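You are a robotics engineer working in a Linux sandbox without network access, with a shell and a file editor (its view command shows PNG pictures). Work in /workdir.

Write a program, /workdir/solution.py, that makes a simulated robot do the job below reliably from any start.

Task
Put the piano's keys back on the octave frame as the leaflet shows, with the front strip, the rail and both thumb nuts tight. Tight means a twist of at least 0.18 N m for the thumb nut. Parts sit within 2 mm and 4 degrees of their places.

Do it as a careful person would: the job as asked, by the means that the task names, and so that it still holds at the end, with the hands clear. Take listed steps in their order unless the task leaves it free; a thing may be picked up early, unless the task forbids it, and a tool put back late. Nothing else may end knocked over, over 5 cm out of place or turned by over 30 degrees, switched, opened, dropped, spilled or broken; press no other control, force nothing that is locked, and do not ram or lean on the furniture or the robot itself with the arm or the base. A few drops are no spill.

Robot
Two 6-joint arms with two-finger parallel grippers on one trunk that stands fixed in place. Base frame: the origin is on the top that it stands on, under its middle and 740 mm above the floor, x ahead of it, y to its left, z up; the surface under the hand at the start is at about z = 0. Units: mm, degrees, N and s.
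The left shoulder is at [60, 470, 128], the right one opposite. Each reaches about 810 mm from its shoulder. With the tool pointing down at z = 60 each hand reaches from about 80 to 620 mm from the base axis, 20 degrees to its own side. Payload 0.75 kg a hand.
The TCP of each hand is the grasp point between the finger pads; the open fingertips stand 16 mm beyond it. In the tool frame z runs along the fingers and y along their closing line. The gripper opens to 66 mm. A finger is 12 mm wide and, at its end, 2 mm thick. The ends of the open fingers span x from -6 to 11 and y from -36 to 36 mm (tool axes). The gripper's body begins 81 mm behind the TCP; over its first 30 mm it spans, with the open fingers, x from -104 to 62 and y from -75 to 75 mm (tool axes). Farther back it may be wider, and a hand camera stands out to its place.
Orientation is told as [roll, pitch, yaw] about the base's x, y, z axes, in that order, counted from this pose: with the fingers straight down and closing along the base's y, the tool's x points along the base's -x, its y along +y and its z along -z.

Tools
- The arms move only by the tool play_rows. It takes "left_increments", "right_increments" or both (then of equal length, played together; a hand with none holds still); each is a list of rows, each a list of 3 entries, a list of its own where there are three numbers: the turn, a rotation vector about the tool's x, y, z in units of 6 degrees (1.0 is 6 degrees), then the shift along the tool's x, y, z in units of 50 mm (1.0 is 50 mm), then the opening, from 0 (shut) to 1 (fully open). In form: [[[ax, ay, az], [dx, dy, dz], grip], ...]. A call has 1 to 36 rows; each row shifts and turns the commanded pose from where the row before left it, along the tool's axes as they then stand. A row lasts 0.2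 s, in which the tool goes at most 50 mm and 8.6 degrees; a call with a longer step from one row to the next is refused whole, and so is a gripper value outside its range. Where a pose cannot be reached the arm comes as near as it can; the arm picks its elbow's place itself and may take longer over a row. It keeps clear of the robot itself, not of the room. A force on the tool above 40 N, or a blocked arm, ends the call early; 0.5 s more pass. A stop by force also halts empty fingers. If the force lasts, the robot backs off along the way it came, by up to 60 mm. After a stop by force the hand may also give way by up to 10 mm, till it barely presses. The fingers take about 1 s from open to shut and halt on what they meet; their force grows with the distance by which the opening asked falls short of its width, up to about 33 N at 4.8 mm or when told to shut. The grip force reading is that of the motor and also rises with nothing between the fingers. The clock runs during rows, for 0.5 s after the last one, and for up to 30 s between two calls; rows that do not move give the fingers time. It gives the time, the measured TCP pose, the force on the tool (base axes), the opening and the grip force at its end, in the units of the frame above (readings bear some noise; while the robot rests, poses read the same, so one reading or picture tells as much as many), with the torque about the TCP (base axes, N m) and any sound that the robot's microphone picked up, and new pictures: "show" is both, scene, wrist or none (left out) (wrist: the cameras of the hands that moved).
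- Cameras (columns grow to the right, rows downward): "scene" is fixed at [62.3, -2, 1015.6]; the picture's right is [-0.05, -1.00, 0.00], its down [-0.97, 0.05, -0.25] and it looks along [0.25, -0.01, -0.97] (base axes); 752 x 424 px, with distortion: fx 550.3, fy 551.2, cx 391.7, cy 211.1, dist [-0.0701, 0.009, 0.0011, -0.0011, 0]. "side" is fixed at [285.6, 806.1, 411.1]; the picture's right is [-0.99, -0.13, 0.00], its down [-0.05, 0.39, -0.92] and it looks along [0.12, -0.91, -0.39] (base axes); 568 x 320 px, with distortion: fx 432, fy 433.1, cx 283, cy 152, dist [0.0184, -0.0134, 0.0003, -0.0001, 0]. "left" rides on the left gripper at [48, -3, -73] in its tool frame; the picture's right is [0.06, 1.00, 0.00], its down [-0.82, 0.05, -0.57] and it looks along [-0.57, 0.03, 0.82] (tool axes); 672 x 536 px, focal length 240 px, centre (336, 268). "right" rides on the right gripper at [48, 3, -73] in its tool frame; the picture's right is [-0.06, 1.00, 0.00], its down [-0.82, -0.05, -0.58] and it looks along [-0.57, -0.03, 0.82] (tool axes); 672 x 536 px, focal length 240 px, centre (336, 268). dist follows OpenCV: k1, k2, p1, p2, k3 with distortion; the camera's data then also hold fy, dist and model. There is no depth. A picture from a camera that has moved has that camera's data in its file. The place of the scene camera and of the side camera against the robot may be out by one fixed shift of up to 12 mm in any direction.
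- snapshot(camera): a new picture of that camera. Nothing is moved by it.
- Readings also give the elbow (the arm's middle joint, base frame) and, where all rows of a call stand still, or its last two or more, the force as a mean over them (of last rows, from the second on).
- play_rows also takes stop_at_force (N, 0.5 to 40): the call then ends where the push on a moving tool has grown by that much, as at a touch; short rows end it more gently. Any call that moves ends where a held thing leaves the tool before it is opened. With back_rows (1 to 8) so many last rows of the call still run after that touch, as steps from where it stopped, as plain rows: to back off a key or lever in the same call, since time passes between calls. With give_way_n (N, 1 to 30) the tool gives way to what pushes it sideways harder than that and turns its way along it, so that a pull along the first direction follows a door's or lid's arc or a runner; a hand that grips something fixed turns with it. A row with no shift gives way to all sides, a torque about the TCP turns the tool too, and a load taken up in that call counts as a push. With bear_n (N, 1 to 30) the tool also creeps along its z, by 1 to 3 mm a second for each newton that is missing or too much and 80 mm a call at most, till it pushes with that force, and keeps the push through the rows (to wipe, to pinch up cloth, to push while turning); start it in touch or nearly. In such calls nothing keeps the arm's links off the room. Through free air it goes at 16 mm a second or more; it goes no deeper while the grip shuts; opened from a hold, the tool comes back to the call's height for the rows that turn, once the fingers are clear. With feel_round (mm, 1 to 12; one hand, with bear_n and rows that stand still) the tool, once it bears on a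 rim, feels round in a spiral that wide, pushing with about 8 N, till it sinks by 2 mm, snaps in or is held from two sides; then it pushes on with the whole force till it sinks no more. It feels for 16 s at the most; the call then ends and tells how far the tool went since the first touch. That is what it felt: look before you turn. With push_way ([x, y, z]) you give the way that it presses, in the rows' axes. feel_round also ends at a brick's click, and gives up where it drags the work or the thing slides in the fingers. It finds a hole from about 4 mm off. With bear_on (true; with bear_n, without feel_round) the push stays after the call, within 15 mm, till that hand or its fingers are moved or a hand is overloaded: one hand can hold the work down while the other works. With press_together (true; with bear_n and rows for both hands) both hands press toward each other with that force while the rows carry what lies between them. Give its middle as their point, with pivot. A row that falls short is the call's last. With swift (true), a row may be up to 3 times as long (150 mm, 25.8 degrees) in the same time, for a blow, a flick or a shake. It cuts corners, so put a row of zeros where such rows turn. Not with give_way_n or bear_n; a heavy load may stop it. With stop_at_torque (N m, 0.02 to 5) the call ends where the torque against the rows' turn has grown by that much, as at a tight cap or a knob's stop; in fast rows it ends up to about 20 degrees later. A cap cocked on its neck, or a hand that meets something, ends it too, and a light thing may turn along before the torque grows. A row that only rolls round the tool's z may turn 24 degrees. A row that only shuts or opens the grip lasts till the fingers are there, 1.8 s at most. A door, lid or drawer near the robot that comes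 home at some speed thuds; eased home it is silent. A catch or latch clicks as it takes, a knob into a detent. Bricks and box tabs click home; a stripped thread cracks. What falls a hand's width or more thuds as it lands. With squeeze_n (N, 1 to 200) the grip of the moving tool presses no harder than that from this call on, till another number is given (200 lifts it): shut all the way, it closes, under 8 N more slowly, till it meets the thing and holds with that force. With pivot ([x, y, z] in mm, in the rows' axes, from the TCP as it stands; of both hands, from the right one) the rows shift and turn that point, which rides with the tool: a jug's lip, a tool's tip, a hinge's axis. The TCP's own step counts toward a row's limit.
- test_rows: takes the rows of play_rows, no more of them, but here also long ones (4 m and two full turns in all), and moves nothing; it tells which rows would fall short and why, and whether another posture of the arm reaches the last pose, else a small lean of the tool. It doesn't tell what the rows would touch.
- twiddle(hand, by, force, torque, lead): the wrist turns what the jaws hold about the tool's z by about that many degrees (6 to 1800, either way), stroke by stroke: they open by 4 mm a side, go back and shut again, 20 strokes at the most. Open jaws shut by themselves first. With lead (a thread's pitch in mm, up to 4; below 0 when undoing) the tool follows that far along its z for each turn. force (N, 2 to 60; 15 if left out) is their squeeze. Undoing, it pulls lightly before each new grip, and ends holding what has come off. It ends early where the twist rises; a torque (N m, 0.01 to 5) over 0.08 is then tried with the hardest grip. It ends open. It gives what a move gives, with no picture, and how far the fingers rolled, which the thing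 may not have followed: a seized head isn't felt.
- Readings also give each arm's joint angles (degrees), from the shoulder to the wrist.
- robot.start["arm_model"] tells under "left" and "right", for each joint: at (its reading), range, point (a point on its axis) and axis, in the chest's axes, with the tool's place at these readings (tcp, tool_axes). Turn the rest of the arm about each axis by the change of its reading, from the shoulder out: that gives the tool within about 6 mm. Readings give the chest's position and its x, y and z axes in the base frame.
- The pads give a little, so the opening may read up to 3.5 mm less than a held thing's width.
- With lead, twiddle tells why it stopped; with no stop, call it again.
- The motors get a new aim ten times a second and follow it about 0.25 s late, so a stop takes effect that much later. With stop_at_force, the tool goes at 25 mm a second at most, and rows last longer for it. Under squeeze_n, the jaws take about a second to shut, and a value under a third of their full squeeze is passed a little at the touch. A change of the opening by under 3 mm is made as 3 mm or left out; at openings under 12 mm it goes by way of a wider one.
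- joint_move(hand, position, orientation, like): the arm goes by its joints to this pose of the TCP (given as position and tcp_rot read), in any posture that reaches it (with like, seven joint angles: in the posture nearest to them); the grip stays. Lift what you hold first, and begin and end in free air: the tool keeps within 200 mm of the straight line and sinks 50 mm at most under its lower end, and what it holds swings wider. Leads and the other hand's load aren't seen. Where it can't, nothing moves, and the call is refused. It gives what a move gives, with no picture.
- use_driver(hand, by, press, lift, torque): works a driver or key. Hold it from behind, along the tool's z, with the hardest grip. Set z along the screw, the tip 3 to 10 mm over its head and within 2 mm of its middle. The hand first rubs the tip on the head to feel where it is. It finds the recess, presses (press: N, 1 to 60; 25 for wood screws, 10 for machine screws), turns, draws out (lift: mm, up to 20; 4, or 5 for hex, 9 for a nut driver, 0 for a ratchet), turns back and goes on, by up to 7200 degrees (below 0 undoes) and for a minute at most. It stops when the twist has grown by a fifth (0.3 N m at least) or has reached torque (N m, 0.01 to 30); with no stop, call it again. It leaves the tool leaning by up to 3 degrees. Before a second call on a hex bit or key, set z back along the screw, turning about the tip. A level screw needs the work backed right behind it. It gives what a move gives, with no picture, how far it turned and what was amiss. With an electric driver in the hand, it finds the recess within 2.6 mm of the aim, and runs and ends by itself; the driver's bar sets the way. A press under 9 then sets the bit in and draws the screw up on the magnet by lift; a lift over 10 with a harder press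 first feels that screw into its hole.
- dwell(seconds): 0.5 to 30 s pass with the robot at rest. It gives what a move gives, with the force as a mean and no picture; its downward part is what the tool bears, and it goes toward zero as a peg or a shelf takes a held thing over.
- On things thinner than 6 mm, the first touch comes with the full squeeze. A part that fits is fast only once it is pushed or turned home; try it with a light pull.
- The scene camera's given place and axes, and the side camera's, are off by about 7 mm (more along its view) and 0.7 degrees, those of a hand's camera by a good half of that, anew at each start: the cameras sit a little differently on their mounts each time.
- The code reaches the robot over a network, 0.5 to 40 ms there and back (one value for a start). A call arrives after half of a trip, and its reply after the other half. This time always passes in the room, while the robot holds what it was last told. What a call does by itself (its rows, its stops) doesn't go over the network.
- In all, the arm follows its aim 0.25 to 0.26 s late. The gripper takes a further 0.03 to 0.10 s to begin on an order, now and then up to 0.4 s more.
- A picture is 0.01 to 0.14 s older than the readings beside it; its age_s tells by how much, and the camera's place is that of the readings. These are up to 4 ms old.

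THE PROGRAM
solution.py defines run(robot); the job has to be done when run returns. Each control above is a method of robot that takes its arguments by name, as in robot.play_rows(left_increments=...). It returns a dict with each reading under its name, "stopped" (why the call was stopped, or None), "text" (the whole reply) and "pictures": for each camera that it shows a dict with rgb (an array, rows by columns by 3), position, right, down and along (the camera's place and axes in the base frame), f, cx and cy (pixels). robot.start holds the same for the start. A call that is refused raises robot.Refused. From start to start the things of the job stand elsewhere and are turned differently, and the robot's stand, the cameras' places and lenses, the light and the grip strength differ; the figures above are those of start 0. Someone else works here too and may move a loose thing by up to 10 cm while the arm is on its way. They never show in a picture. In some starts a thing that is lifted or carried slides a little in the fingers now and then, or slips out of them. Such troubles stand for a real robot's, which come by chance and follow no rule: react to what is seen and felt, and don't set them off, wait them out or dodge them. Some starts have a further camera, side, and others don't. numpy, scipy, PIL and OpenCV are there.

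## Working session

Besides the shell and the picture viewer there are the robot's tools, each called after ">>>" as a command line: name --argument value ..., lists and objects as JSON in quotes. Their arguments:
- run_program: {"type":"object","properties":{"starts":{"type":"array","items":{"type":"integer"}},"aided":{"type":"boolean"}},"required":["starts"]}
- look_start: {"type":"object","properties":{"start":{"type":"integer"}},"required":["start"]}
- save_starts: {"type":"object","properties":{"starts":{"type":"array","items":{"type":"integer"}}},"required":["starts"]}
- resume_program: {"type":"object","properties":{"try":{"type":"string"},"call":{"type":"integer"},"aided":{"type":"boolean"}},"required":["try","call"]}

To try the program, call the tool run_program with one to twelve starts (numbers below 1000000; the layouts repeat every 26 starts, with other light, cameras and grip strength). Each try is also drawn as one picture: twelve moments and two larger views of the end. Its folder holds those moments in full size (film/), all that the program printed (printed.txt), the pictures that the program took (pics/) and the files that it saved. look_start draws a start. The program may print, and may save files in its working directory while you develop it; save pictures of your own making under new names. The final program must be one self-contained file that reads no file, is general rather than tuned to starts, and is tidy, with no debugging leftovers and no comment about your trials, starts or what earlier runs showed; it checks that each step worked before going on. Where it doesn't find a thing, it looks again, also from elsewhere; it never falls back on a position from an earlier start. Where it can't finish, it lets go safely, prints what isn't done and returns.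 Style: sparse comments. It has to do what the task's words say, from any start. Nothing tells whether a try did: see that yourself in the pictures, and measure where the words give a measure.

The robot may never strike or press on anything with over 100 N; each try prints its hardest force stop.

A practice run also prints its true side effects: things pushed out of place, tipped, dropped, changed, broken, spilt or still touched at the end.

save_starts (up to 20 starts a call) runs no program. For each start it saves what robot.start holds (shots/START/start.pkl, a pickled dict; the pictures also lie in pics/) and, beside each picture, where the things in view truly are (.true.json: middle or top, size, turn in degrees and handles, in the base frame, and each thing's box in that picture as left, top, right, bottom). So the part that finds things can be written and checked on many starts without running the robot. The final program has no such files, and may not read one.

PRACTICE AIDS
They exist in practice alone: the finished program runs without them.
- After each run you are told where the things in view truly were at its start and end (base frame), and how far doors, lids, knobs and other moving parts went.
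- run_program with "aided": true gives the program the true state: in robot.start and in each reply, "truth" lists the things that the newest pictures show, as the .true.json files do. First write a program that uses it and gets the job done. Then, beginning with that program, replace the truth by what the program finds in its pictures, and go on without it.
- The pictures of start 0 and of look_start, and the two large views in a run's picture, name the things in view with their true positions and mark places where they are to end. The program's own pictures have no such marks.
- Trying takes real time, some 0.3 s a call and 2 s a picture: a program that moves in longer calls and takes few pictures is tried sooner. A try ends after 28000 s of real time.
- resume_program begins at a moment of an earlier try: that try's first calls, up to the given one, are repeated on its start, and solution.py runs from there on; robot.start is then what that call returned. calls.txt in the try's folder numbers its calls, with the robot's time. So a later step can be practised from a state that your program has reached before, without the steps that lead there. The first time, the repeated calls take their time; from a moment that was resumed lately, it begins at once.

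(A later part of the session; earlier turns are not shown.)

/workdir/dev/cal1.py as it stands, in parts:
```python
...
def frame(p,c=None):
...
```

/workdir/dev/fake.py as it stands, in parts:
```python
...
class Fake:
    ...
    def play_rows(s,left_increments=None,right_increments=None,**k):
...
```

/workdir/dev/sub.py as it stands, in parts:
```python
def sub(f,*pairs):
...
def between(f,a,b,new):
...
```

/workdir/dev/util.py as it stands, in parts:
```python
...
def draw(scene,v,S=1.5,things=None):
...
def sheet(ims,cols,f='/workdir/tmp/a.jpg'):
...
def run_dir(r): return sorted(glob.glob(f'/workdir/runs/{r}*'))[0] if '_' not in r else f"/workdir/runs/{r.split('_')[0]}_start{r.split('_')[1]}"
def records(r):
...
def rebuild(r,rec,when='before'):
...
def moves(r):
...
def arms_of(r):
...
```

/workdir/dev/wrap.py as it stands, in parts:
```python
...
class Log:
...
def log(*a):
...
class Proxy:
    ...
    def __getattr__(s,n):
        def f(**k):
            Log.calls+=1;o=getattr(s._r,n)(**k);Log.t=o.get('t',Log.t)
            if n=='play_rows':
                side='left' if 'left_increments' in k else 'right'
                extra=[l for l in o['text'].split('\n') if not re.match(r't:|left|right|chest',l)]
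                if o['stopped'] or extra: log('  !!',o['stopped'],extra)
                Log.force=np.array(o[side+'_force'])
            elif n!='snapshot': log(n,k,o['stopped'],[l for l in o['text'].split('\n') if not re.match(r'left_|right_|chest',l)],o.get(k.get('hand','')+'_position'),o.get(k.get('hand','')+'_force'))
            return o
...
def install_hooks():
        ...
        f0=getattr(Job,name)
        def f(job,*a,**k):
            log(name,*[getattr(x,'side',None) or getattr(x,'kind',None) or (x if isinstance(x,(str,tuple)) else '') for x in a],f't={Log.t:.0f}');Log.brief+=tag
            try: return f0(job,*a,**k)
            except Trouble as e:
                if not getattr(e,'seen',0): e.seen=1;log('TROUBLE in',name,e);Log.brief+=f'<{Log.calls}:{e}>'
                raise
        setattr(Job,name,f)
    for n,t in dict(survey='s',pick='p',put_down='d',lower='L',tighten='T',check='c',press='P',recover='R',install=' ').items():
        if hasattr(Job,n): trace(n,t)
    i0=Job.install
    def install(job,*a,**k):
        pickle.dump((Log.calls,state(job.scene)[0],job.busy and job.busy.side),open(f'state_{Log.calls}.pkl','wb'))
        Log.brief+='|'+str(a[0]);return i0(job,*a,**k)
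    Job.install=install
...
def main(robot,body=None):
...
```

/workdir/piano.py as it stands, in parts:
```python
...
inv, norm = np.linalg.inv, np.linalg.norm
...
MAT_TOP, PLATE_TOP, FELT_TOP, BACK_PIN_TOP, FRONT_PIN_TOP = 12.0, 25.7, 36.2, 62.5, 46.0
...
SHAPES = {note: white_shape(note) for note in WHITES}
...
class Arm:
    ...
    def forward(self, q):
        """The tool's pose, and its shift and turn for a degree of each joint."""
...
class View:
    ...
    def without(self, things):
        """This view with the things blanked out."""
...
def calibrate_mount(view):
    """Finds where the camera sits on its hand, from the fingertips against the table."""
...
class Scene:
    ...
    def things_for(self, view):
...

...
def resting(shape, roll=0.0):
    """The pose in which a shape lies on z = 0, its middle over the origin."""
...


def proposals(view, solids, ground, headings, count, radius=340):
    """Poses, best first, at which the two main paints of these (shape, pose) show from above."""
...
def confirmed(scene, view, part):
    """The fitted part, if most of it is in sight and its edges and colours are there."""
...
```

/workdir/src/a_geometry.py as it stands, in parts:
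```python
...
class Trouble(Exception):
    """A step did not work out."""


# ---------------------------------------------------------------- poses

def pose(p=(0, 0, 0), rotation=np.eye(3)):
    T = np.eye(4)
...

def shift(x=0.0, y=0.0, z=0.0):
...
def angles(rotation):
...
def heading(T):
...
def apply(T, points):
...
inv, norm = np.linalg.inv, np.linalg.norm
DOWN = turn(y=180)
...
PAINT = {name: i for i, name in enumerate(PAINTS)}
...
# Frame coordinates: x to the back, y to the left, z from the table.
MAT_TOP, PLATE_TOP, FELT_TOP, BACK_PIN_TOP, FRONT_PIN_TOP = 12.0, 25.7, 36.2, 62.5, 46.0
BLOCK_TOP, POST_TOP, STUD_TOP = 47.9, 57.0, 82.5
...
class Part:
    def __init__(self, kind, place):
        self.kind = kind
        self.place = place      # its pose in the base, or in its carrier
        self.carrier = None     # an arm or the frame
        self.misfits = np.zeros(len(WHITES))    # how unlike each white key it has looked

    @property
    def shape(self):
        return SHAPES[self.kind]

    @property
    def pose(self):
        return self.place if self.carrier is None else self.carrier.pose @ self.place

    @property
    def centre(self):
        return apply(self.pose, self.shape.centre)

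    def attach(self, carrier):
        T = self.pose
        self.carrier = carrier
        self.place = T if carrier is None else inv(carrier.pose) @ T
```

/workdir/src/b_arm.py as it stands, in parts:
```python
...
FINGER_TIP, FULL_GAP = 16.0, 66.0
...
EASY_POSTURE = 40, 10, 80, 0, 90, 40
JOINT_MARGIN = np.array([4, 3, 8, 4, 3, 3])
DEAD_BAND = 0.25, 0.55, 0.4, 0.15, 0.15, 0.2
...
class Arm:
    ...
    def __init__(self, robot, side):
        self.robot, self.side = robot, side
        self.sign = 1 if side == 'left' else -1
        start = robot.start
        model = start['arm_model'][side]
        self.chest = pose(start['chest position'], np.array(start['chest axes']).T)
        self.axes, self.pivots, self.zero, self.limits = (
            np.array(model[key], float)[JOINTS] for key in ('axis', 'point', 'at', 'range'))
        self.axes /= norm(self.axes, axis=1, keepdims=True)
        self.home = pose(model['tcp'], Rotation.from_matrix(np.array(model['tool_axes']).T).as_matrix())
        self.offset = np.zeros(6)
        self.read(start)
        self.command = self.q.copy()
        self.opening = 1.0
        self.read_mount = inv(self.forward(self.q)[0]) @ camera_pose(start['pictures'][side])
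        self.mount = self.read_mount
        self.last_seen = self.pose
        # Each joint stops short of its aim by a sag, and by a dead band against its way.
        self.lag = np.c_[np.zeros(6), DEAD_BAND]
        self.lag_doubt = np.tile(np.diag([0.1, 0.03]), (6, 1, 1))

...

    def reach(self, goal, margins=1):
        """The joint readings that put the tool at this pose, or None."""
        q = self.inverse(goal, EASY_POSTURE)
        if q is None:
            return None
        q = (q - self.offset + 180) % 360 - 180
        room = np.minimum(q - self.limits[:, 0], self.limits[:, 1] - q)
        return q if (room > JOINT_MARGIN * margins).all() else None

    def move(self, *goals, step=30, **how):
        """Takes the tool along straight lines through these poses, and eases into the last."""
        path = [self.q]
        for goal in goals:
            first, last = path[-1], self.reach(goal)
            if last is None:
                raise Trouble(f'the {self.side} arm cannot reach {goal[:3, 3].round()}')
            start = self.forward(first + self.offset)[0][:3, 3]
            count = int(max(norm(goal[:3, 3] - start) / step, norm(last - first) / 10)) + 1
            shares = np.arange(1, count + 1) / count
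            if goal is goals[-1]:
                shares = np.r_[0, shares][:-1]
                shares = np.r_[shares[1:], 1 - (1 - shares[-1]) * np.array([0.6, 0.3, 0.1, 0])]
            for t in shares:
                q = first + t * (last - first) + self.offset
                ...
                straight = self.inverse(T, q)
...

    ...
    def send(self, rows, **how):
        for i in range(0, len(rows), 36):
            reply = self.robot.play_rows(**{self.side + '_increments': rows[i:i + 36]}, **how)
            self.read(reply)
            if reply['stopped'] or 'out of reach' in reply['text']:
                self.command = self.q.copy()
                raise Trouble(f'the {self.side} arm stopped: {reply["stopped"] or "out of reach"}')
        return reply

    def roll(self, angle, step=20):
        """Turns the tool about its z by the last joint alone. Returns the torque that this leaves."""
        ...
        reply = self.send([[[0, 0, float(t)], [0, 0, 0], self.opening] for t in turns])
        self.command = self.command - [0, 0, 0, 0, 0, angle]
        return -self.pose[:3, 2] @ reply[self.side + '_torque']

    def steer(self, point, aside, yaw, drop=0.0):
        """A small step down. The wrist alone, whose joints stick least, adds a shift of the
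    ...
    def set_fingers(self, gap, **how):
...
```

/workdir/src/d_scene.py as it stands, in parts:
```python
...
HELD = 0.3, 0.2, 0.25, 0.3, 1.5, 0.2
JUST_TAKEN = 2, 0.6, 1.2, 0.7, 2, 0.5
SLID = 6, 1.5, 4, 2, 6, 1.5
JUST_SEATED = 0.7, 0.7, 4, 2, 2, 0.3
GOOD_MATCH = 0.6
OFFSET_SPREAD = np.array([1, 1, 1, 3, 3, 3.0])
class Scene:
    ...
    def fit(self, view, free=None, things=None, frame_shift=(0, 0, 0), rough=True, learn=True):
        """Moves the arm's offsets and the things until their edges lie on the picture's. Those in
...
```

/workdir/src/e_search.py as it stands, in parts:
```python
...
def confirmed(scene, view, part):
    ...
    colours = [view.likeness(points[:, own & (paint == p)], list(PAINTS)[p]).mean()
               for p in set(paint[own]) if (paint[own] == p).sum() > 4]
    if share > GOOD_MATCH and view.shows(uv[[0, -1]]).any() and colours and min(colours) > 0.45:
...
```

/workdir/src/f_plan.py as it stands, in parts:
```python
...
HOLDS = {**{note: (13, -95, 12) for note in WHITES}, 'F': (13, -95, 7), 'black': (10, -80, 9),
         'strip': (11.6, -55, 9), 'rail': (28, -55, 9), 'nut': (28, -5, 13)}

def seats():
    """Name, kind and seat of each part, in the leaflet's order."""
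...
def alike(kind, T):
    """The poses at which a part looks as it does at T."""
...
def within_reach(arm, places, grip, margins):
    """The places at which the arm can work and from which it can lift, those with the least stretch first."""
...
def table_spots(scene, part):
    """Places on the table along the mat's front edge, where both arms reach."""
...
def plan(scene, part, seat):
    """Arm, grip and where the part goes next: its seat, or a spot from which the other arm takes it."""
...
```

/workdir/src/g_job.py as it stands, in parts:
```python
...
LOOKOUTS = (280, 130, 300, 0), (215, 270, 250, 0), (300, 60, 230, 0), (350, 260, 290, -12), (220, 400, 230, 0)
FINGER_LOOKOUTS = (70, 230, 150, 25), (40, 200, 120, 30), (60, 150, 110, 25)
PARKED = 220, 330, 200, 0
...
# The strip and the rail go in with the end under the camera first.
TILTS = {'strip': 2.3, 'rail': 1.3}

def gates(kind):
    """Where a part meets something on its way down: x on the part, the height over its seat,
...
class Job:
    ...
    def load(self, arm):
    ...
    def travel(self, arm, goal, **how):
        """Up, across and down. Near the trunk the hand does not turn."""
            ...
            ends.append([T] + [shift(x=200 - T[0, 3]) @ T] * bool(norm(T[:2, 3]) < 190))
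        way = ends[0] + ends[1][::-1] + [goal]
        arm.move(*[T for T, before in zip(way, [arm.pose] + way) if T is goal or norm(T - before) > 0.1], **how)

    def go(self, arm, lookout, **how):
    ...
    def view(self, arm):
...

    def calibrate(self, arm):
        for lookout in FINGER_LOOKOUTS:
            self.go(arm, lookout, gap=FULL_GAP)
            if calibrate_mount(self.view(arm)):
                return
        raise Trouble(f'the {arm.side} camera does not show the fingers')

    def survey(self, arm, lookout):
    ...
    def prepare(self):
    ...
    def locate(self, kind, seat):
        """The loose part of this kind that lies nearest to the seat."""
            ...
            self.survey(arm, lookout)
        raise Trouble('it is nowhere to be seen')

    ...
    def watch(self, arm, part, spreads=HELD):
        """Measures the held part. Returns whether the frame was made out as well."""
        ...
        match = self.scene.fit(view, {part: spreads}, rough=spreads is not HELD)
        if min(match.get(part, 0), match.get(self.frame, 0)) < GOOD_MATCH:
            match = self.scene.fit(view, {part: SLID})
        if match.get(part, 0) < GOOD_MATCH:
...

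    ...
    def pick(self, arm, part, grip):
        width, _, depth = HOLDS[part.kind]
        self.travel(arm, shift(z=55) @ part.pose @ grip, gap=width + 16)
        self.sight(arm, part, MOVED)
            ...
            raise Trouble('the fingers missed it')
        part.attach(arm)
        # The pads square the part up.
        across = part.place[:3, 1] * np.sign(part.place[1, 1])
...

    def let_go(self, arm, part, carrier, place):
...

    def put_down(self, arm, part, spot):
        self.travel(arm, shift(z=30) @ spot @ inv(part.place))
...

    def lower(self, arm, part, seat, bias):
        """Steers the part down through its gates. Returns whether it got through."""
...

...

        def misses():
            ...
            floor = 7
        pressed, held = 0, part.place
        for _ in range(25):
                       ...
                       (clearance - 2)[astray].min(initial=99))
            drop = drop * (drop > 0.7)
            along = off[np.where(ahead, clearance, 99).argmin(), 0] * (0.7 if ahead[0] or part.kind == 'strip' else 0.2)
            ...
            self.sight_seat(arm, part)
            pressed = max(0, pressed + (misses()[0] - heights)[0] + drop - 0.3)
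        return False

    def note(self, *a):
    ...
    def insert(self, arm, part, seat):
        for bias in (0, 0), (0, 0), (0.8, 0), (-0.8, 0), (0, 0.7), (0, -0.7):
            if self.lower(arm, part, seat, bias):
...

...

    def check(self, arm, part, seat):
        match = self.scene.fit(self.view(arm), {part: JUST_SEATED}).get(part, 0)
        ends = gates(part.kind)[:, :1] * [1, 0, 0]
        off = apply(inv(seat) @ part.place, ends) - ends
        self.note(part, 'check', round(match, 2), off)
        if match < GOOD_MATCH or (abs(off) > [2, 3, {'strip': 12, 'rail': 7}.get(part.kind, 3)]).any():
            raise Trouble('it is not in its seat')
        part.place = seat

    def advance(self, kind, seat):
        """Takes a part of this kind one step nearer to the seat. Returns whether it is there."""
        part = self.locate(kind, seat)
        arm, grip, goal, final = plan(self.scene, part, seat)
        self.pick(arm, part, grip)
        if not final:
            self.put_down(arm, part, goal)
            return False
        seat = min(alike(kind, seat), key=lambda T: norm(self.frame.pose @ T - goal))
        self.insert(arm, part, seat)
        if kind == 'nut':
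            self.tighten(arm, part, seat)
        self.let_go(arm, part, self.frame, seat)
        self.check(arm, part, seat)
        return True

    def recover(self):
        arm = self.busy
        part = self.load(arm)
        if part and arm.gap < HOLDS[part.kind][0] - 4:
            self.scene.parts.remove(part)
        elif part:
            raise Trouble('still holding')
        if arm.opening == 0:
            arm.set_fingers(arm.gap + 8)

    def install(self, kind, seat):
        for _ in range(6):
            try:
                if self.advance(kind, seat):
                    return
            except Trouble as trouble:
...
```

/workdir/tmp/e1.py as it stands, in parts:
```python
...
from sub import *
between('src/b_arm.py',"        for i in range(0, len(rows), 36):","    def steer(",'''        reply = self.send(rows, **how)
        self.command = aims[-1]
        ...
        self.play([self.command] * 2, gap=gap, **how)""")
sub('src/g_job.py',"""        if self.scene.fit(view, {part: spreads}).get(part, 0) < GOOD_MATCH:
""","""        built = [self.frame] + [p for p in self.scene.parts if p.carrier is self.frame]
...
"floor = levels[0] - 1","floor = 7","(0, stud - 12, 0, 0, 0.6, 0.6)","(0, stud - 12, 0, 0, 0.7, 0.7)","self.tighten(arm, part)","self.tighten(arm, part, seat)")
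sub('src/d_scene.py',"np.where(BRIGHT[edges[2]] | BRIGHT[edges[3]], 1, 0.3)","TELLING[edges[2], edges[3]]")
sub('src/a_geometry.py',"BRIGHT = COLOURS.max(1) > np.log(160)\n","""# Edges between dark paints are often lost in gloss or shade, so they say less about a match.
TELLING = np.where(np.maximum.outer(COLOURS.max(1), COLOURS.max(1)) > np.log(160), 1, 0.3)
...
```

View /workdir/tmp/a.jpg

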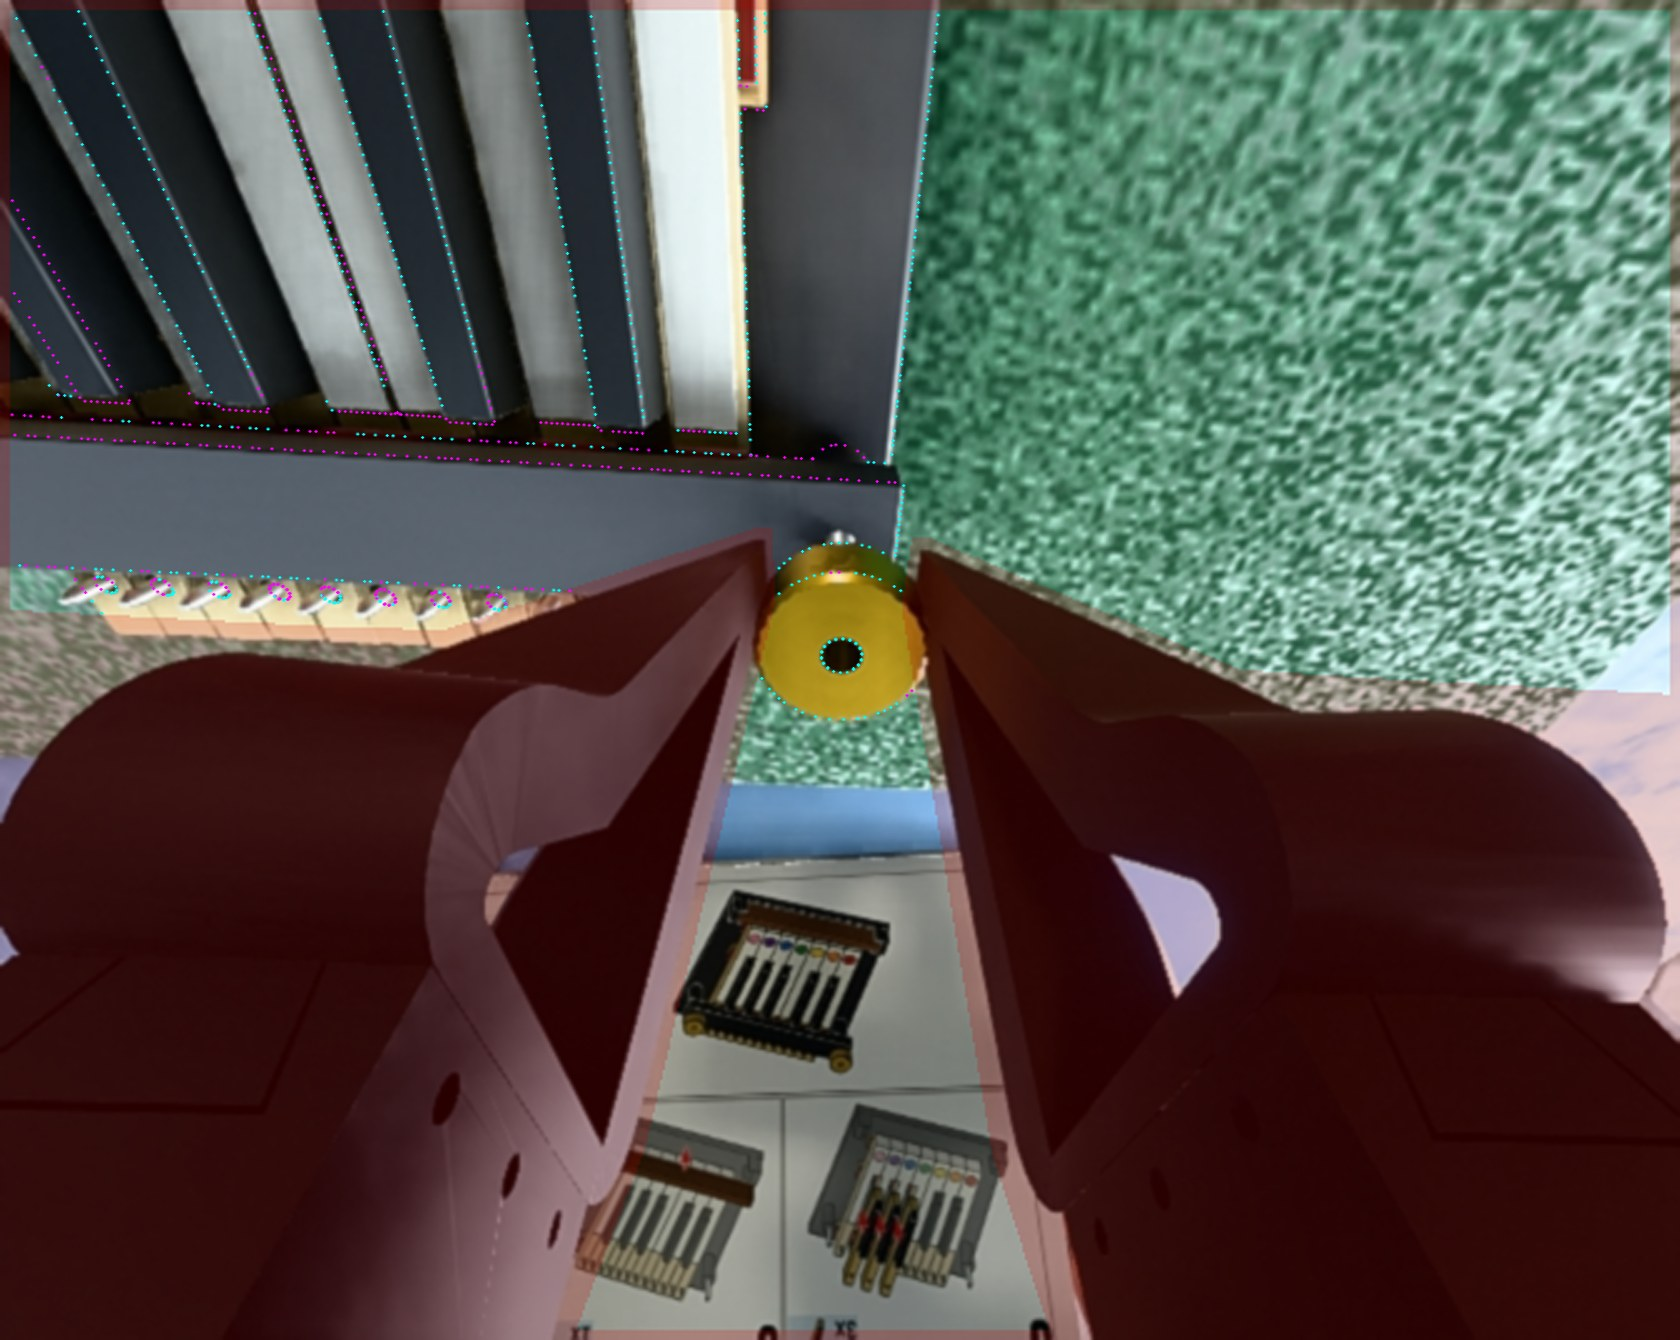

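```bash
cd /workdir && cat > dev/t14.py <<'E'
from util import *
r=sys.argv[1];ims=[]
for c in sys.argv[3:]:
    x=[x for x in records(r) if x['call']==int(c)][0];sc,v,ps=rebuild(r,x,'after');k=sys.argv[2];sh=SHAPES[k];rest=resting(sh)
    sc.parts=[p for p in sc.parts if p.kind!=k or p.carrier]
    for T in proposals(v.without(sc.things_for(v)),[(sh,rest)],MAT_TOP,np.arange(0,{'nut':1,'rail':180,'strip':180}.get(k,360),4),9):
        p=Part(k,T@rest);m=[];f0=sc.fit
        sc.fit=lambda *a,**kw:(m.append(f0(*a,**kw)),m[-1])[1]
        ok=confirmed(sc,v,p);del sc.fit;print(c,T[:2,3],heading(T),'->',p.centre,bool(ok),[round(a.get(p,0),2) for a in m]);sc.parts.append(p)
    ims.append(draw(sc,v,1.3))
sheet(ims,2)
E
python dev/t14.py 021_26 nut 78 84 72 102
```

```text
78 [191.01 196.95] 0.0 -> [190.39 196.96  21.01] False [np.float64(0.89)]
78 [188.51 259.45] 0.0 -> [189.28 261.43  21.01] False [np.float64(0.98)]
84 [188.81 260.25] 0.0 -> [189.78 261.39  21.01] False [np.float64(0.95)]
84 [188.81 197.75] 0.0 -> [190.67 197.45  21.01] False [np.float64(0.93)]
72 [187.63 264.51] 0.0 -> [188.25 262.62  21.01] False [np.float64(0.92)]
72 [187.63 199.51] 0.0 -> [188.64 197.40  21.01] True [np.float64(0.94)]
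102 [187.43 262.75] 0.0 -> [189.28 262.52  21.01] False [np.float64(0.92)]
102 [189.93 200.25] 0.0 -> [190.09 197.41  21.01] True [np.float64(0.98)]
```

View /workdir/tmp/a.jpg

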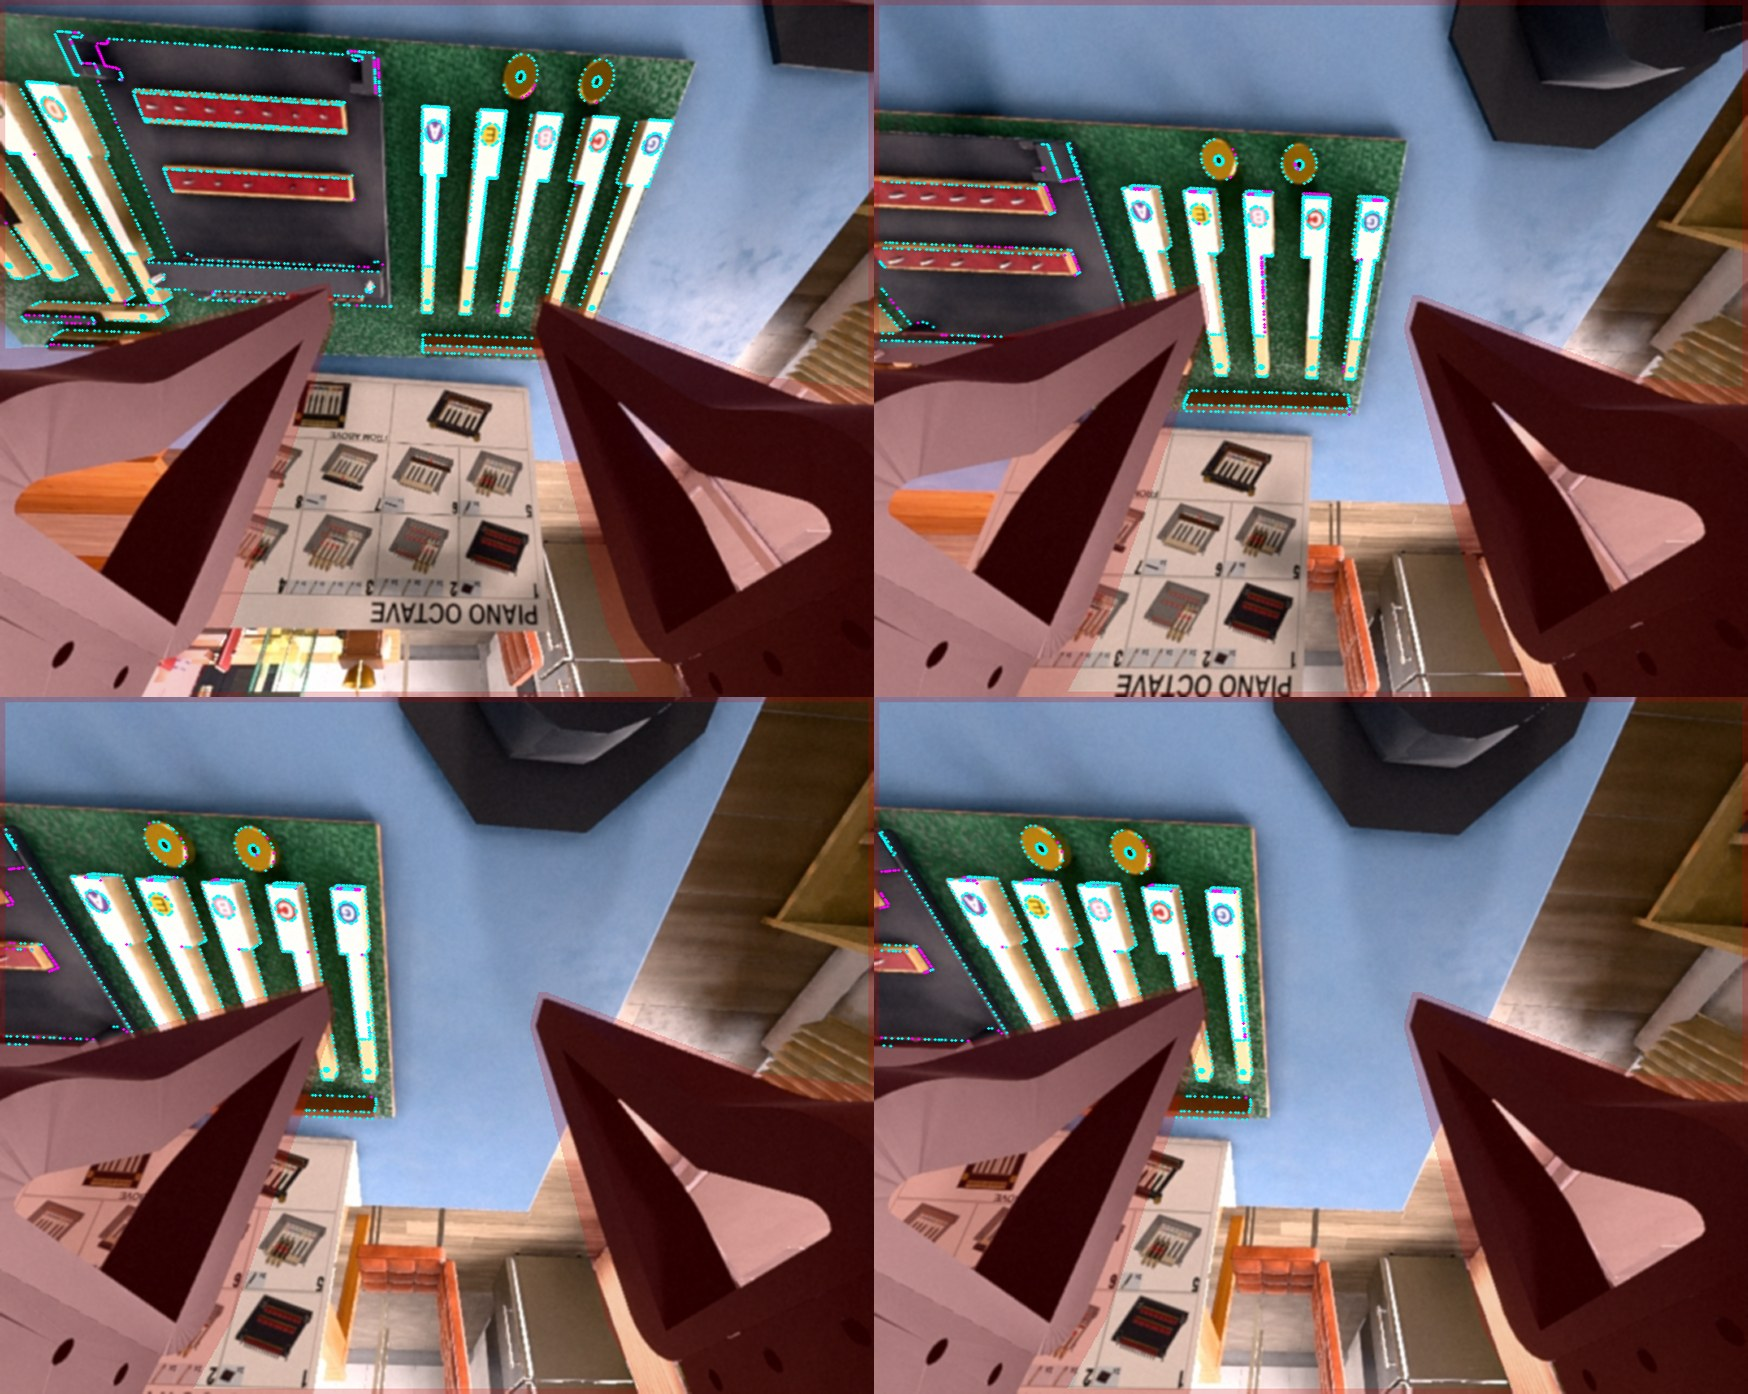

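```bash
cd /workdir && cat > dev/t15.py <<'E'
from util import *
import re
np.set_printoptions(precision=1,suppress=True,linewidth=220,floatmode='fixed',sign=' ')
for r in sys.argv[1:]:
    A=arms_of(r);M={m[0]:m for m in moves(r)};ep=[]
    for l in open(run_dir(r)+'/log.txt'):
        if re.match(r'\[\d+\] lower',l): ep.append([l.split()[3]])
        m=re.match(r'\[(\d+)\]    \w+ \[',l)
        if m: ep[-1].append(int(m[1])-1)
    o=[]
    for k,*cs in ep:
        S=np.array([A[M[c][1]].forward(M[c][4][-1])[0][:3,3]-A[M[c][1]].forward(M[c][5])[0][:3,3] for c in cs if c in M])
        if len(S): S=S-S[0];o.append(f'{k}:{len(S)} xy{norm(S[:,:2],axis=1).max():.1f} z{S[:,2].min():.1f}')
    print(r,*o,sep=' | ')
E
python dev/t15.py 021_39 021_27 021_26 019_1 019_3 019_13 020_0 020_10 020_3
```

```text
021_39 | C:6 xy0.6 z-1.0 | D:8 xy1.1 z-2.1 | E:10 xy1.7 z-1.0 | F:11 xy1.6 z-0.9 | G:6 xy1.4 z-1.3 | A:9 xy1.3 z-0.5 | B:8 xy1.2 z-1.9 | black:13 xy2.3 z-0.9 | black:8 xy1.8 z-0.6 | black:6 xy1.7 z0.0 | black:4 xy1.1 z-0.5 | black:7 xy3.1 z-2.4 | black:6 xy2.1 z-2.5 | black:3 xy0.5 z-0.9 | black:4 xy0.5 z-2.7 | black:4 xy0.9 z-1.6 | black:8 xy1.8 z-1.2 | black:7 xy5.8 z-1.3 | strip:4 xy2.6 z0.0 | rail:5 xy1.2 z-0.2
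021_27 | C:10 xy1.8 z-1.3 | D:8 xy1.2 z-6.6 | E:7 xy0.5 z-0.4 | F:6 xy1.1 z-1.3 | G:7 xy0.9 z-0.4 | A:9 xy1.8 z-0.8 | B:7 xy1.6 z-0.4 | black:5 xy1.4 z-2.9
021_26 | rail:7 xy1.7 z-2.9 | nut:3 xy0.4 z-1.9
019_1 | C:6 xy0.4 z-0.6 | D:7 xy0.6 z-7.0 | E:6 xy0.9 z-1.0 | F:8 xy1.7 z-3.6 | G:7 xy1.1 z-0.2 | A:7 xy1.5 z-0.8 | B:7 xy0.9 z-1.4 | black:14 xy2.5 z-6.2 | black:7 xy1.4 z-0.7 | black:8 xy0.7 z-1.1 | black:8 xy1.5 z-0.7 | black:8 xy1.5 z-2.7 | strip:13 xy3.4 z-7.7
019_3 | rail:8 xy1.8 z-2.9
019_13 | C:7 xy1.1 z-0.2
020_0 | strip:10 xy2.6 z-3.8 | rail:7 xy0.8 z-2.7 | nut:5 xy0.9 z-1.0
020_10 | strip:8 xy3.0 z-2.6 | rail:5 xy0.8 z-1.0 | nut:3 xy0.4 z0.0 | nut:3 xy1.0 z0.0
020_3 | rail:5 xy0.9 z-1.6 | nut:3 xy1.0 z-0.9
```

```bash
cd /workdir && cat > tmp/e.py <<'E'
import sys;sys.path.insert(0,'dev')
from sub import *
sub('src/a_geometry.py',"12.0, 25.7, 36.2, 62.5, 46.0","12.0, 25.7, 36.2, 63.7, 46.5")
sub('src/b_arm.py',"JOINT_MARGIN = np.array([4, 3, 8, 4, 3, 3])","JOINT_MARGIN = np.array([4, 3, 3, 4, 3, 3])\nSTRAIGHTEST_ELBOW = 18",
"        self.axes /= norm","        self.limits[2, 0] = STRAIGHTEST_ELBOW\n        self.axes /= norm",
"""    def reach(self, goal""","""    @property
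    def strain(self):
        \"\"\"How far the command lies beyond the tool.\"\"\"
        return (self.forward(self.command)[0] - self.forward(self.q)[0])[:3, 3]

    def reach(self, goal""",
"""    def move(self, *goals""","""    def drawn_in(self, T):
        \"\"\"The pose, shifted toward the shoulder till the arm reaches it.\"\"\"
        inward = np.r_[self.pivots[0, :2] - T[:2, 3], 0]
        tries = (pose(inward / norm(inward) * distance) @ T for distance in range(0, 80, 4))
        return next((U for U in tries if self.reach(U) is not None), T)

    def move(self, *goals""",
"""            reply = self.robot.play_rows(**{self.side + '_increments': rows[i:i + 36]}, **how)
""","""            try:
                reply = self.robot.play_rows(**{self.side + '_increments': rows[i:i + 36]}, **how)
            except self.robot.Refused as refusal:
                raise Trouble(f'a move was refused: {refusal}')
""",
"self.command = self.command - [0, 0, 0, 0, 0, angle]","self.command = self.command - [0, 0, 0, 0, 0, self.sign * angle]")
sub('src/d_scene.py',"JUST_SEATED = 0.7, 0.7, 4, 2, 2, 0.3\n","JUST_SEATED = 0.7, 0.7, 3, 1.5, 1.5, 0.3\nASKEW = 3, 3, 9, 4, 4, 2\n")
sub('src/e_search.py',"for p in set(paint[own]) if (paint[own] == p).sum() > 4]","for p in set(paint[own]) - {PAINT['hole']} if (paint[own] == p).sum() > 4]")
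sub('src/f_plan.py',"'strip': (11.6, -55, 9)","'strip': (11.6, -55, 7)")
sub('src/g_job.py',"TILTS = {'strip': 2.3,","TILTS = {'strip': 1.9,",
"""        way = ends[0] + ends[1][::-1] + [goal]
""","""        way = [arm.drawn_in(T) for T in ends[0] + ends[1][::-1]] + [goal]
""",
"""    def calibrate(self, arm):
        for lookout in FINGER_LOOKOUTS:
            self.go(arm, lookout, gap=FULL_GAP)
            if calibrate_mount(self.view(arm)):
                return
        raise Trouble(f'the {arm.side} camera does not show the fingers')
""","""    def calibrate(self, arm):
        for lookout in FINGER_LOOKOUTS:
            self.go(arm, lookout, gap=FULL_GAP)
            if calibrate_mount(self.view(arm)):
                return
""",
"""        if min(match.get(part, 0), match.get(self.frame, 0)) < GOOD_MATCH:
""","""        if match.get(part, 0) < 0.7 or match.get(self.frame, 0) < GOOD_MATCH:
""",
"raise Trouble('it is nowhere to be seen')","raise Lost('it is nowhere to be seen')")
sub('src/a_geometry.py','''    """A step did not work out."""
''','''    """A step did not work out."""


class Lost(Trouble):
    """A thing is not to be found, so trying again is of no use."""
''',"""        self.carrier = None     # an arm or the frame
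""","""        self.carrier = None     # an arm or the frame
        self.home = None        # where it last lay flat
""")
sub('src/g_job.py',"""        part.attach(arm)
""","""        if part.pose[2, 3] < MAT_TOP + 3:
            part.home = part.pose
        part.attach(arm)
""","""        width, _, depth = HOLDS[part.kind]
        self.travel(arm, shift(z=55) @ part.pose @ grip, gap=width + 16)""","""        width, _, depth = HOLDS[part.kind]
        self.travel(arm, shift(z=55) @ part.pose @ grip, gap=width + 16)""")
between('src/g_job.py',"    def put_down(self","    def lower(self",'''    def put_down(self, arm, part, spot, careful=True):
        self.travel(arm, shift(z=30) @ spot @ inv(part.place))
        for spreads, height in (JUST_TAKEN, 8), (HELD, -0.5):
            if careful:
                self.watch(arm, part, spreads)
            arm.move(shift(z=height) @ spot @ inv(part.place), step=6, touching=height < 0)
        self.let_go(arm, part, None, shift(*(part.pose - spot)[:2, 3]) @ spot)

''')
between('src/g_job.py',"        pressed, held = 0, part.place","            drop = drop *",'''        strain, held = arm.strain, part.place
        for _ in range(25):
            heights, off = misses()
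            clearance = heights - levels
            ahead = clearance > -2.5
            astray = ahead & (abs(off) > leeway).any(1)
            self.note(part, heights, off[[0, -1]].ravel(), arm.strain - strain, floor)
            if not ahead.any() or (heights[0] < floor + 0.7 and not astray.any()):
                arm.steer(part.centre, (0, 0), 0, max(heights[0] - floor, 0))
                return True
            if norm((arm.strain - strain) / [5, 5, 12]) > 1 or abs(angles(part.place @ inv(held))[1]) > 2.5:
                return False
            drop = min(4 + max(clearance[ahead].min() - 2, 0), heights[0] - floor,
                       (clearance - 2)[astray & (clearance > -1)].min(initial=99))
''')
sub('src/g_job.py',"""            pressed = max(0, pressed + (misses()[0] - heights)[0] + drop - 0.3)
""","","(0.8, 0), (-0.8, 0), (0, 0.7), (0, -0.7)","(1.2, 0), (-1.2, 0), (0, 0.9), (0, -0.9)")
between('src/g_job.py',"    def check(self",None,'''    def check(self, arm, part, seat):
        """A part that is not in its seat counts as loose again."""
        ends = gates(part.kind)[:, :1] * [1, 0, 0]
        for spreads in JUST_SEATED, ASKEW, ASKEW:
            part.place = seat
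            match = self.scene.fit(self.view(arm), {part: spreads}).get(part, 0)
            off = apply(inv(seat) @ part.place, ends) - ends
            self.note(part, 'check', round(match, 2), off)
            if match > GOOD_MATCH and (off < [2.5, 3, 5]).all() and (off > [-2.5, -3, -8]).all():
                part.place = seat
                return
            if spreads is ASKEW and match > GOOD_MATCH:
                part.attach(None)
                break
            arm.move(arm.drawn_in(shift(z=25) @ arm.pose))
        else:
            self.scene.parts.remove(part)
        raise Trouble('it is not in its seat')

    def advance(self, kind, seat):
        """Takes a part of this kind one step nearer to the seat. Returns whether it is there."""
        part = self.locate(kind, seat)
        arm, grip, goal, final = plan(self.scene, part, seat)
        self.pick(arm, part, grip)
        if not final:
            self.put_down(arm, part, goal)
            return False
        seat = min(alike(kind, seat), key=lambda T: norm(self.frame.pose @ T - goal))
        self.insert(arm, part, seat)
        if kind == 'nut':
            self.tighten(arm, part, seat)
        self.let_go(arm, part, self.frame, seat)
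        self.check(arm, part, seat)
        return True

    def free_hand(self):
        """Lays down what the busy hand holds. Returns whether it held or had lost anything."""
        arm = self.busy
        part = self.load(arm)
        if part and arm.gap < HOLDS[part.kind][0] - 4:
            self.scene.parts.remove(part)
        elif part:
            spots = [T for spot in [part.home, *table_spots(self.scene, part)] for T in alike(part.kind, spot)]
            self.put_down(arm, part, next(within_reach(arm, spots, inv(part.place), 1), part.home), careful=False)
        if arm.opening == 0:
            arm.set_fingers(arm.gap + 8)
        return part is not None

    def install(self, kind, seat):
        for _ in range(10):
            try:
                if self.free_hand():
                    self.survey(self.busy, LOOKOUTS[0])
                if self.advance(kind, seat):
                    return
            except Lost:
                raise
            except Trouble as trouble:
                reason = trouble
        raise Trouble(reason)


def run(robot):
    job, to_do = Job(robot), seats()
    try:
        job.prepare()
        while to_do:
            job.install(*to_do[0][1:])
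            to_do.pop(0)
    except Trouble as trouble:
        print(f'Stopped at the {to_do[0][0]}: {trouble}. Not in place:', ', '.join(name for name, *_ in to_do))
    try:
        job.free_hand()
        job.go(job.busy, PARKED)
    except Trouble as trouble:
        print(f'The hands are not clear: {trouble}.')
''')
sub('src/g_job.py',"""            spots = [T for spot in [part.home, *table_spots(self.scene, part)] for T in alike(part.kind, spot)]
            self.put_down(arm, part, next(within_reach(arm, spots, inv(part.place), 1), part.home), careful=False)
""","""            spots = (T for spot in [part.home, *table_spots(self.scene, part)]
                     for T in within_reach(arm, alike(part.kind, spot), inv(part.place), 1))
            self.put_down(arm, part, next(spots, part.home), careful=False)
""","""        for _ in range(10):
            try:""","""        reason = 'too many tries'
        for _ in range(10):
            try:""")
sub('dev/wrap.py',"extra=[l for l in o['text'].split('\\n') if not re.match(r't:|left|right|chest',l)]","extra=[l for l in o['text'].split('\\n') if not re.match(r't:|left_|right_|chest',l)]",
"recover='R',","")
E
python tmp/e.py && ./build.sh && cat > solution.py <<'E'
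import sys,os;sys.path.insert(0,'/workdir/dev')
from wrap import *
def tighten(job,arm,part,seat):
    def tell(tag):
        m=job.scene.fit(job.view(arm),{part:(.5,.5,2,.3,.3,.1)})
        log('N',tag,'nut',part.place[:3,3],'tool',(inv(job.frame.pose)@arm.pose)[:3,3],angles(arm.pose@DOWN),Log.last)
    def rolls(*A): return [(float(round(arm.roll(a),3)),float(round(arm.sign*(arm.q[5]-arm.command[5]),2))) for a in A]
    arm.set_fingers(37);part.carrier,part.place=job.frame,shift(z=6.5)@seat
    arm.roll(arm.sign*arm.command[5]-160);base=[]
    for k in range(5): base+=rolls(60);tell('yaw')
    log('N base',base);base=np.mean(base,0)[0];sq=6;seated=0
    for k in range(17):
        back=arm.roll(arm.sign*arm.command[5]-(160 if not seated else 60));tell('open')
        off=apply(job.frame.pose@seat,[0,0,25])-arm.pose[:3,3]
        if norm(off[:2])>1.2 or off[2]<-2: arm.steer(arm.pose[:3,3],off*.8,0,max(-off[2],0))
        arm.set_fingers(0,squeeze_n=sq);g=arm.gap;ts=rolls(160,160) if not seated else rolls(4,8,16,32)
        log('N stroke',k,'sq',sq,'back',round(back,3),'gap',g,arm.gap,ts,(inv(job.frame.pose)@arm.pose)[:3,3],Log.force)
        top=max(abs(t[0]-base) for t in ts)
        arm.set_fingers(37)
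        if top>.36: break
        if abs(ts[-1][0]-base)>.06 or k>9: sq+=4;seated=1
    tell('end');arm.roll(arm.sign*arm.command[5]-50);arm.set_fingers(37,squeeze_n=200)
Job.tighten=tighten
def body(robot):
    job=Job(robot);job.prepare()
    for name,kind,seat in seats()[13:]: job.install(kind,seat)
    job.go(job.busy,PARKED)
def run(robot): main(robot,body)
E
cat dev/t7.py; (python dev/t7.py $(seq 0 12) > tmp/p1.txt &) ; time python dev/t7.py $(seq 13 25) > tmp/p2.txt; sleep 20; cat tmp/p1.txt tmp/p2.txt | cut -c1-220
```

```text
from util import *
# offline planner test on true layouts
st=pickle.load(open('shots/0/start.pkl','rb'))
for sid in map(int,sys.argv[1:]):
    arms=[Arm(types.SimpleNamespace(start=st),s) for s in('left','right')];sc=Scene(arms)
    th=truth_parts(json.load(open(f'shots/{sid}/pics/000_scene.true.json'))['things']);F=th[0].pose
    sc.frame.place=F;sc.parts=th[1:]
    for y in(300,235):
        if not any(p.kind=='nut' and abs((inv(F)@p.pose)[1,3]-y)<25 for p in sc.parts): sc.parts.append(Part('nut',F@shift(-107,y,12)))
    sc.mat=F@shift(38),np.array([165,388]);t=time.time();o=[]
    for name,kind,seat in seats():
        goal=apply(F@seat,SHAPES[kind].centre);p=min([p for p in sc.parts if p.kind==kind and p.carrier is None],key=lambda p:norm(p.centre-goal));s=name.split()[-1]+':'
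        for k in range(3):
            try: arm,g,goal,final=plan(sc,p,seat)
            except Trouble as e: s+='FAIL';break
            tip=apply(g,TIP);s+=arm.side[0]+(f'{arm.reach(shift(z=40)@goal@g)[2]:.0f}' if final and kind in('rail','strip','nut') else '')+('r' if g[1,1]<0 else '')+(f'({tip[0]:.0f},{np.degrees(np.arcsin(g[0,2])):.0f})' if kind in('rail','strip') or abs(tip[0]-HOLDS[kind][1])>1 else '')
            p.place=goal
            if final: p.attach(sc.frame);break
            s+='>'
        o.append(s)
    print(sid,F[:2,3].round().astype(int),round(heading(F)),''.join(o).count('>'),*[x for x in o if 'FAIL' in x],*o[-4:])
0 [302 -34] 1 4 strip:l78(-55,0) rail:r69(-55,0) nut:l64 nut:l>r81
1 [302 -30] -3 4 strip:l81(-55,0) rail:r70(-55,0) nut:l62 nut:l>r82
2 [303 -20] -1 4 strip:l83(-55,0) rail:r69(-65,0) nut:l67 nut:l>r79
3 [311  25] -1 5 strip:l94(-55,0) rail:l75(-55,10) nut:l77 nut:l>r65
4 [289   2] -3 3 strip:l91(-55,0) rail:r67(-65,0) nut:l74 nut:l>r77
5 [299  -1] -4 3 strip:l90(-55,0) rail:r66(-65,0) nut:l71 nut:l>r77
6 [289 -13] -5 4 strip:l88(-55,0) rail:r69(-55,0) nut:l69 nut:l>r82
7 [290  23] -3 4 strip:l96(-55,0) rail:l71(-65,0) nut:l79 nut:l>r72
8 [300 -32] -2 4 strip:l80(-55,0) rail:r71(-55,0) nut:l63 nut:l>r83
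9 [301 -18] -3 4 strip:l84(-55,0) rail:r67(-55,0) nut:l66 nut:l>r80
10 [294  91] -3 7 strip:l111(-55,0) rail:l84(-55,0) nut:l92 nut:l>r46
11 [288 -24] 1 3 strip:l82(-55,0) rail:r69(-55,0) nut:l70 nut:l>r81
12 [298  -1] -2 3 strip:l89(-55,0) rail:r73(-55,10) nut:l72 nut:l>r76
13 [266  24] -6 4 strip:l99(-55,0) rail:l72(-55,0) nut:l82 nut:l>r78
14 [299 -21] -4 4 strip:l84(-55,0) rail:r69(-55,0) nut:l65 nut:l>r81
15 [300  20] 1 5 strip:l93(-55,0) rail:l67(-55,0) nut:l79 nut:l>r67
16 [279  58] -5 6 strip:l106(-55,0) rail:l79(-55,0) nut:l88 nut:l>r65
17 [287 -19] 1 4 strip:l84(-55,0) rail:r68(-55,0) nut:l72 nut:l>r80
18 [299 -22] -3 4 strip:l83(-55,0) rail:r69(-55,0) nut:l66 nut:l>r81
19 [293  87] -3 7 strip:l110(-55,0) rail:l83(-55,0) nut:l92 nut:l>r49
20 [297   0] -1 3 strip:l89(-55,0) rail:r73(-55,10) nut:l74 nut:l>r75
21 [310 -21] 2 4 strip:l81(-55,0) rail:r74(-55,10) nut:l67 nut:l>r75
22 [293  -4] 2 4 strip:l87(-55,0) rail:r73(-55,10) nut:l75 nut:l>r75
23 [303 -12] -1 4 strip:l85(-55,0) rail:r67(-65,0) nut:l69 nut:l>r77
24 [289  -1] -2 3 strip:l90(-55,0) rail:r67(-65,0) nut:l74 nut:l>r77
25 [292  12] -2 5 strip:l93(-55,0) rail:l75(-55,10) nut:l77 nut:l>r74
real	0m12.110s
user	0m11.973s
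sys	0m0.030s
```

```bash
cd /workdir && time python dev/fake.py 3 110 && tail -8 tmp/fake_start3/log.txt | cut -c1-220
```

```text
ssss|rail ssspLc|nut pLT (cut)
seated 2 calls 111
[105]   !! None ['']
[106]   !! None ['']
[107]  fit l fr 1.00 nut 1.00 [379.88 128.15  94.09] off [-0.05  0.20 -0.15 -0.11  0.12 -0.06] F [311.90  25.33] -0.9 0.4s
[107] N open nut [ 66.29 104.00  76.02] tool [ 66.28 103.92  94.09] [  0.15  -0.23 112.99] fr 1.00 nut 1.00
[108]   !! None ['']
[109]   !! None ['']
[110]   !! None ['']
[110] N stroke 5 sq 6 back 0.0 gap 27 27 [(0.0, 0.02), (0.0, 0.04)] [ 66.28 103.92  94.09] [0 0 0]
real	0m41.318s
user	1m9.170s
sys	0m2.001s
```

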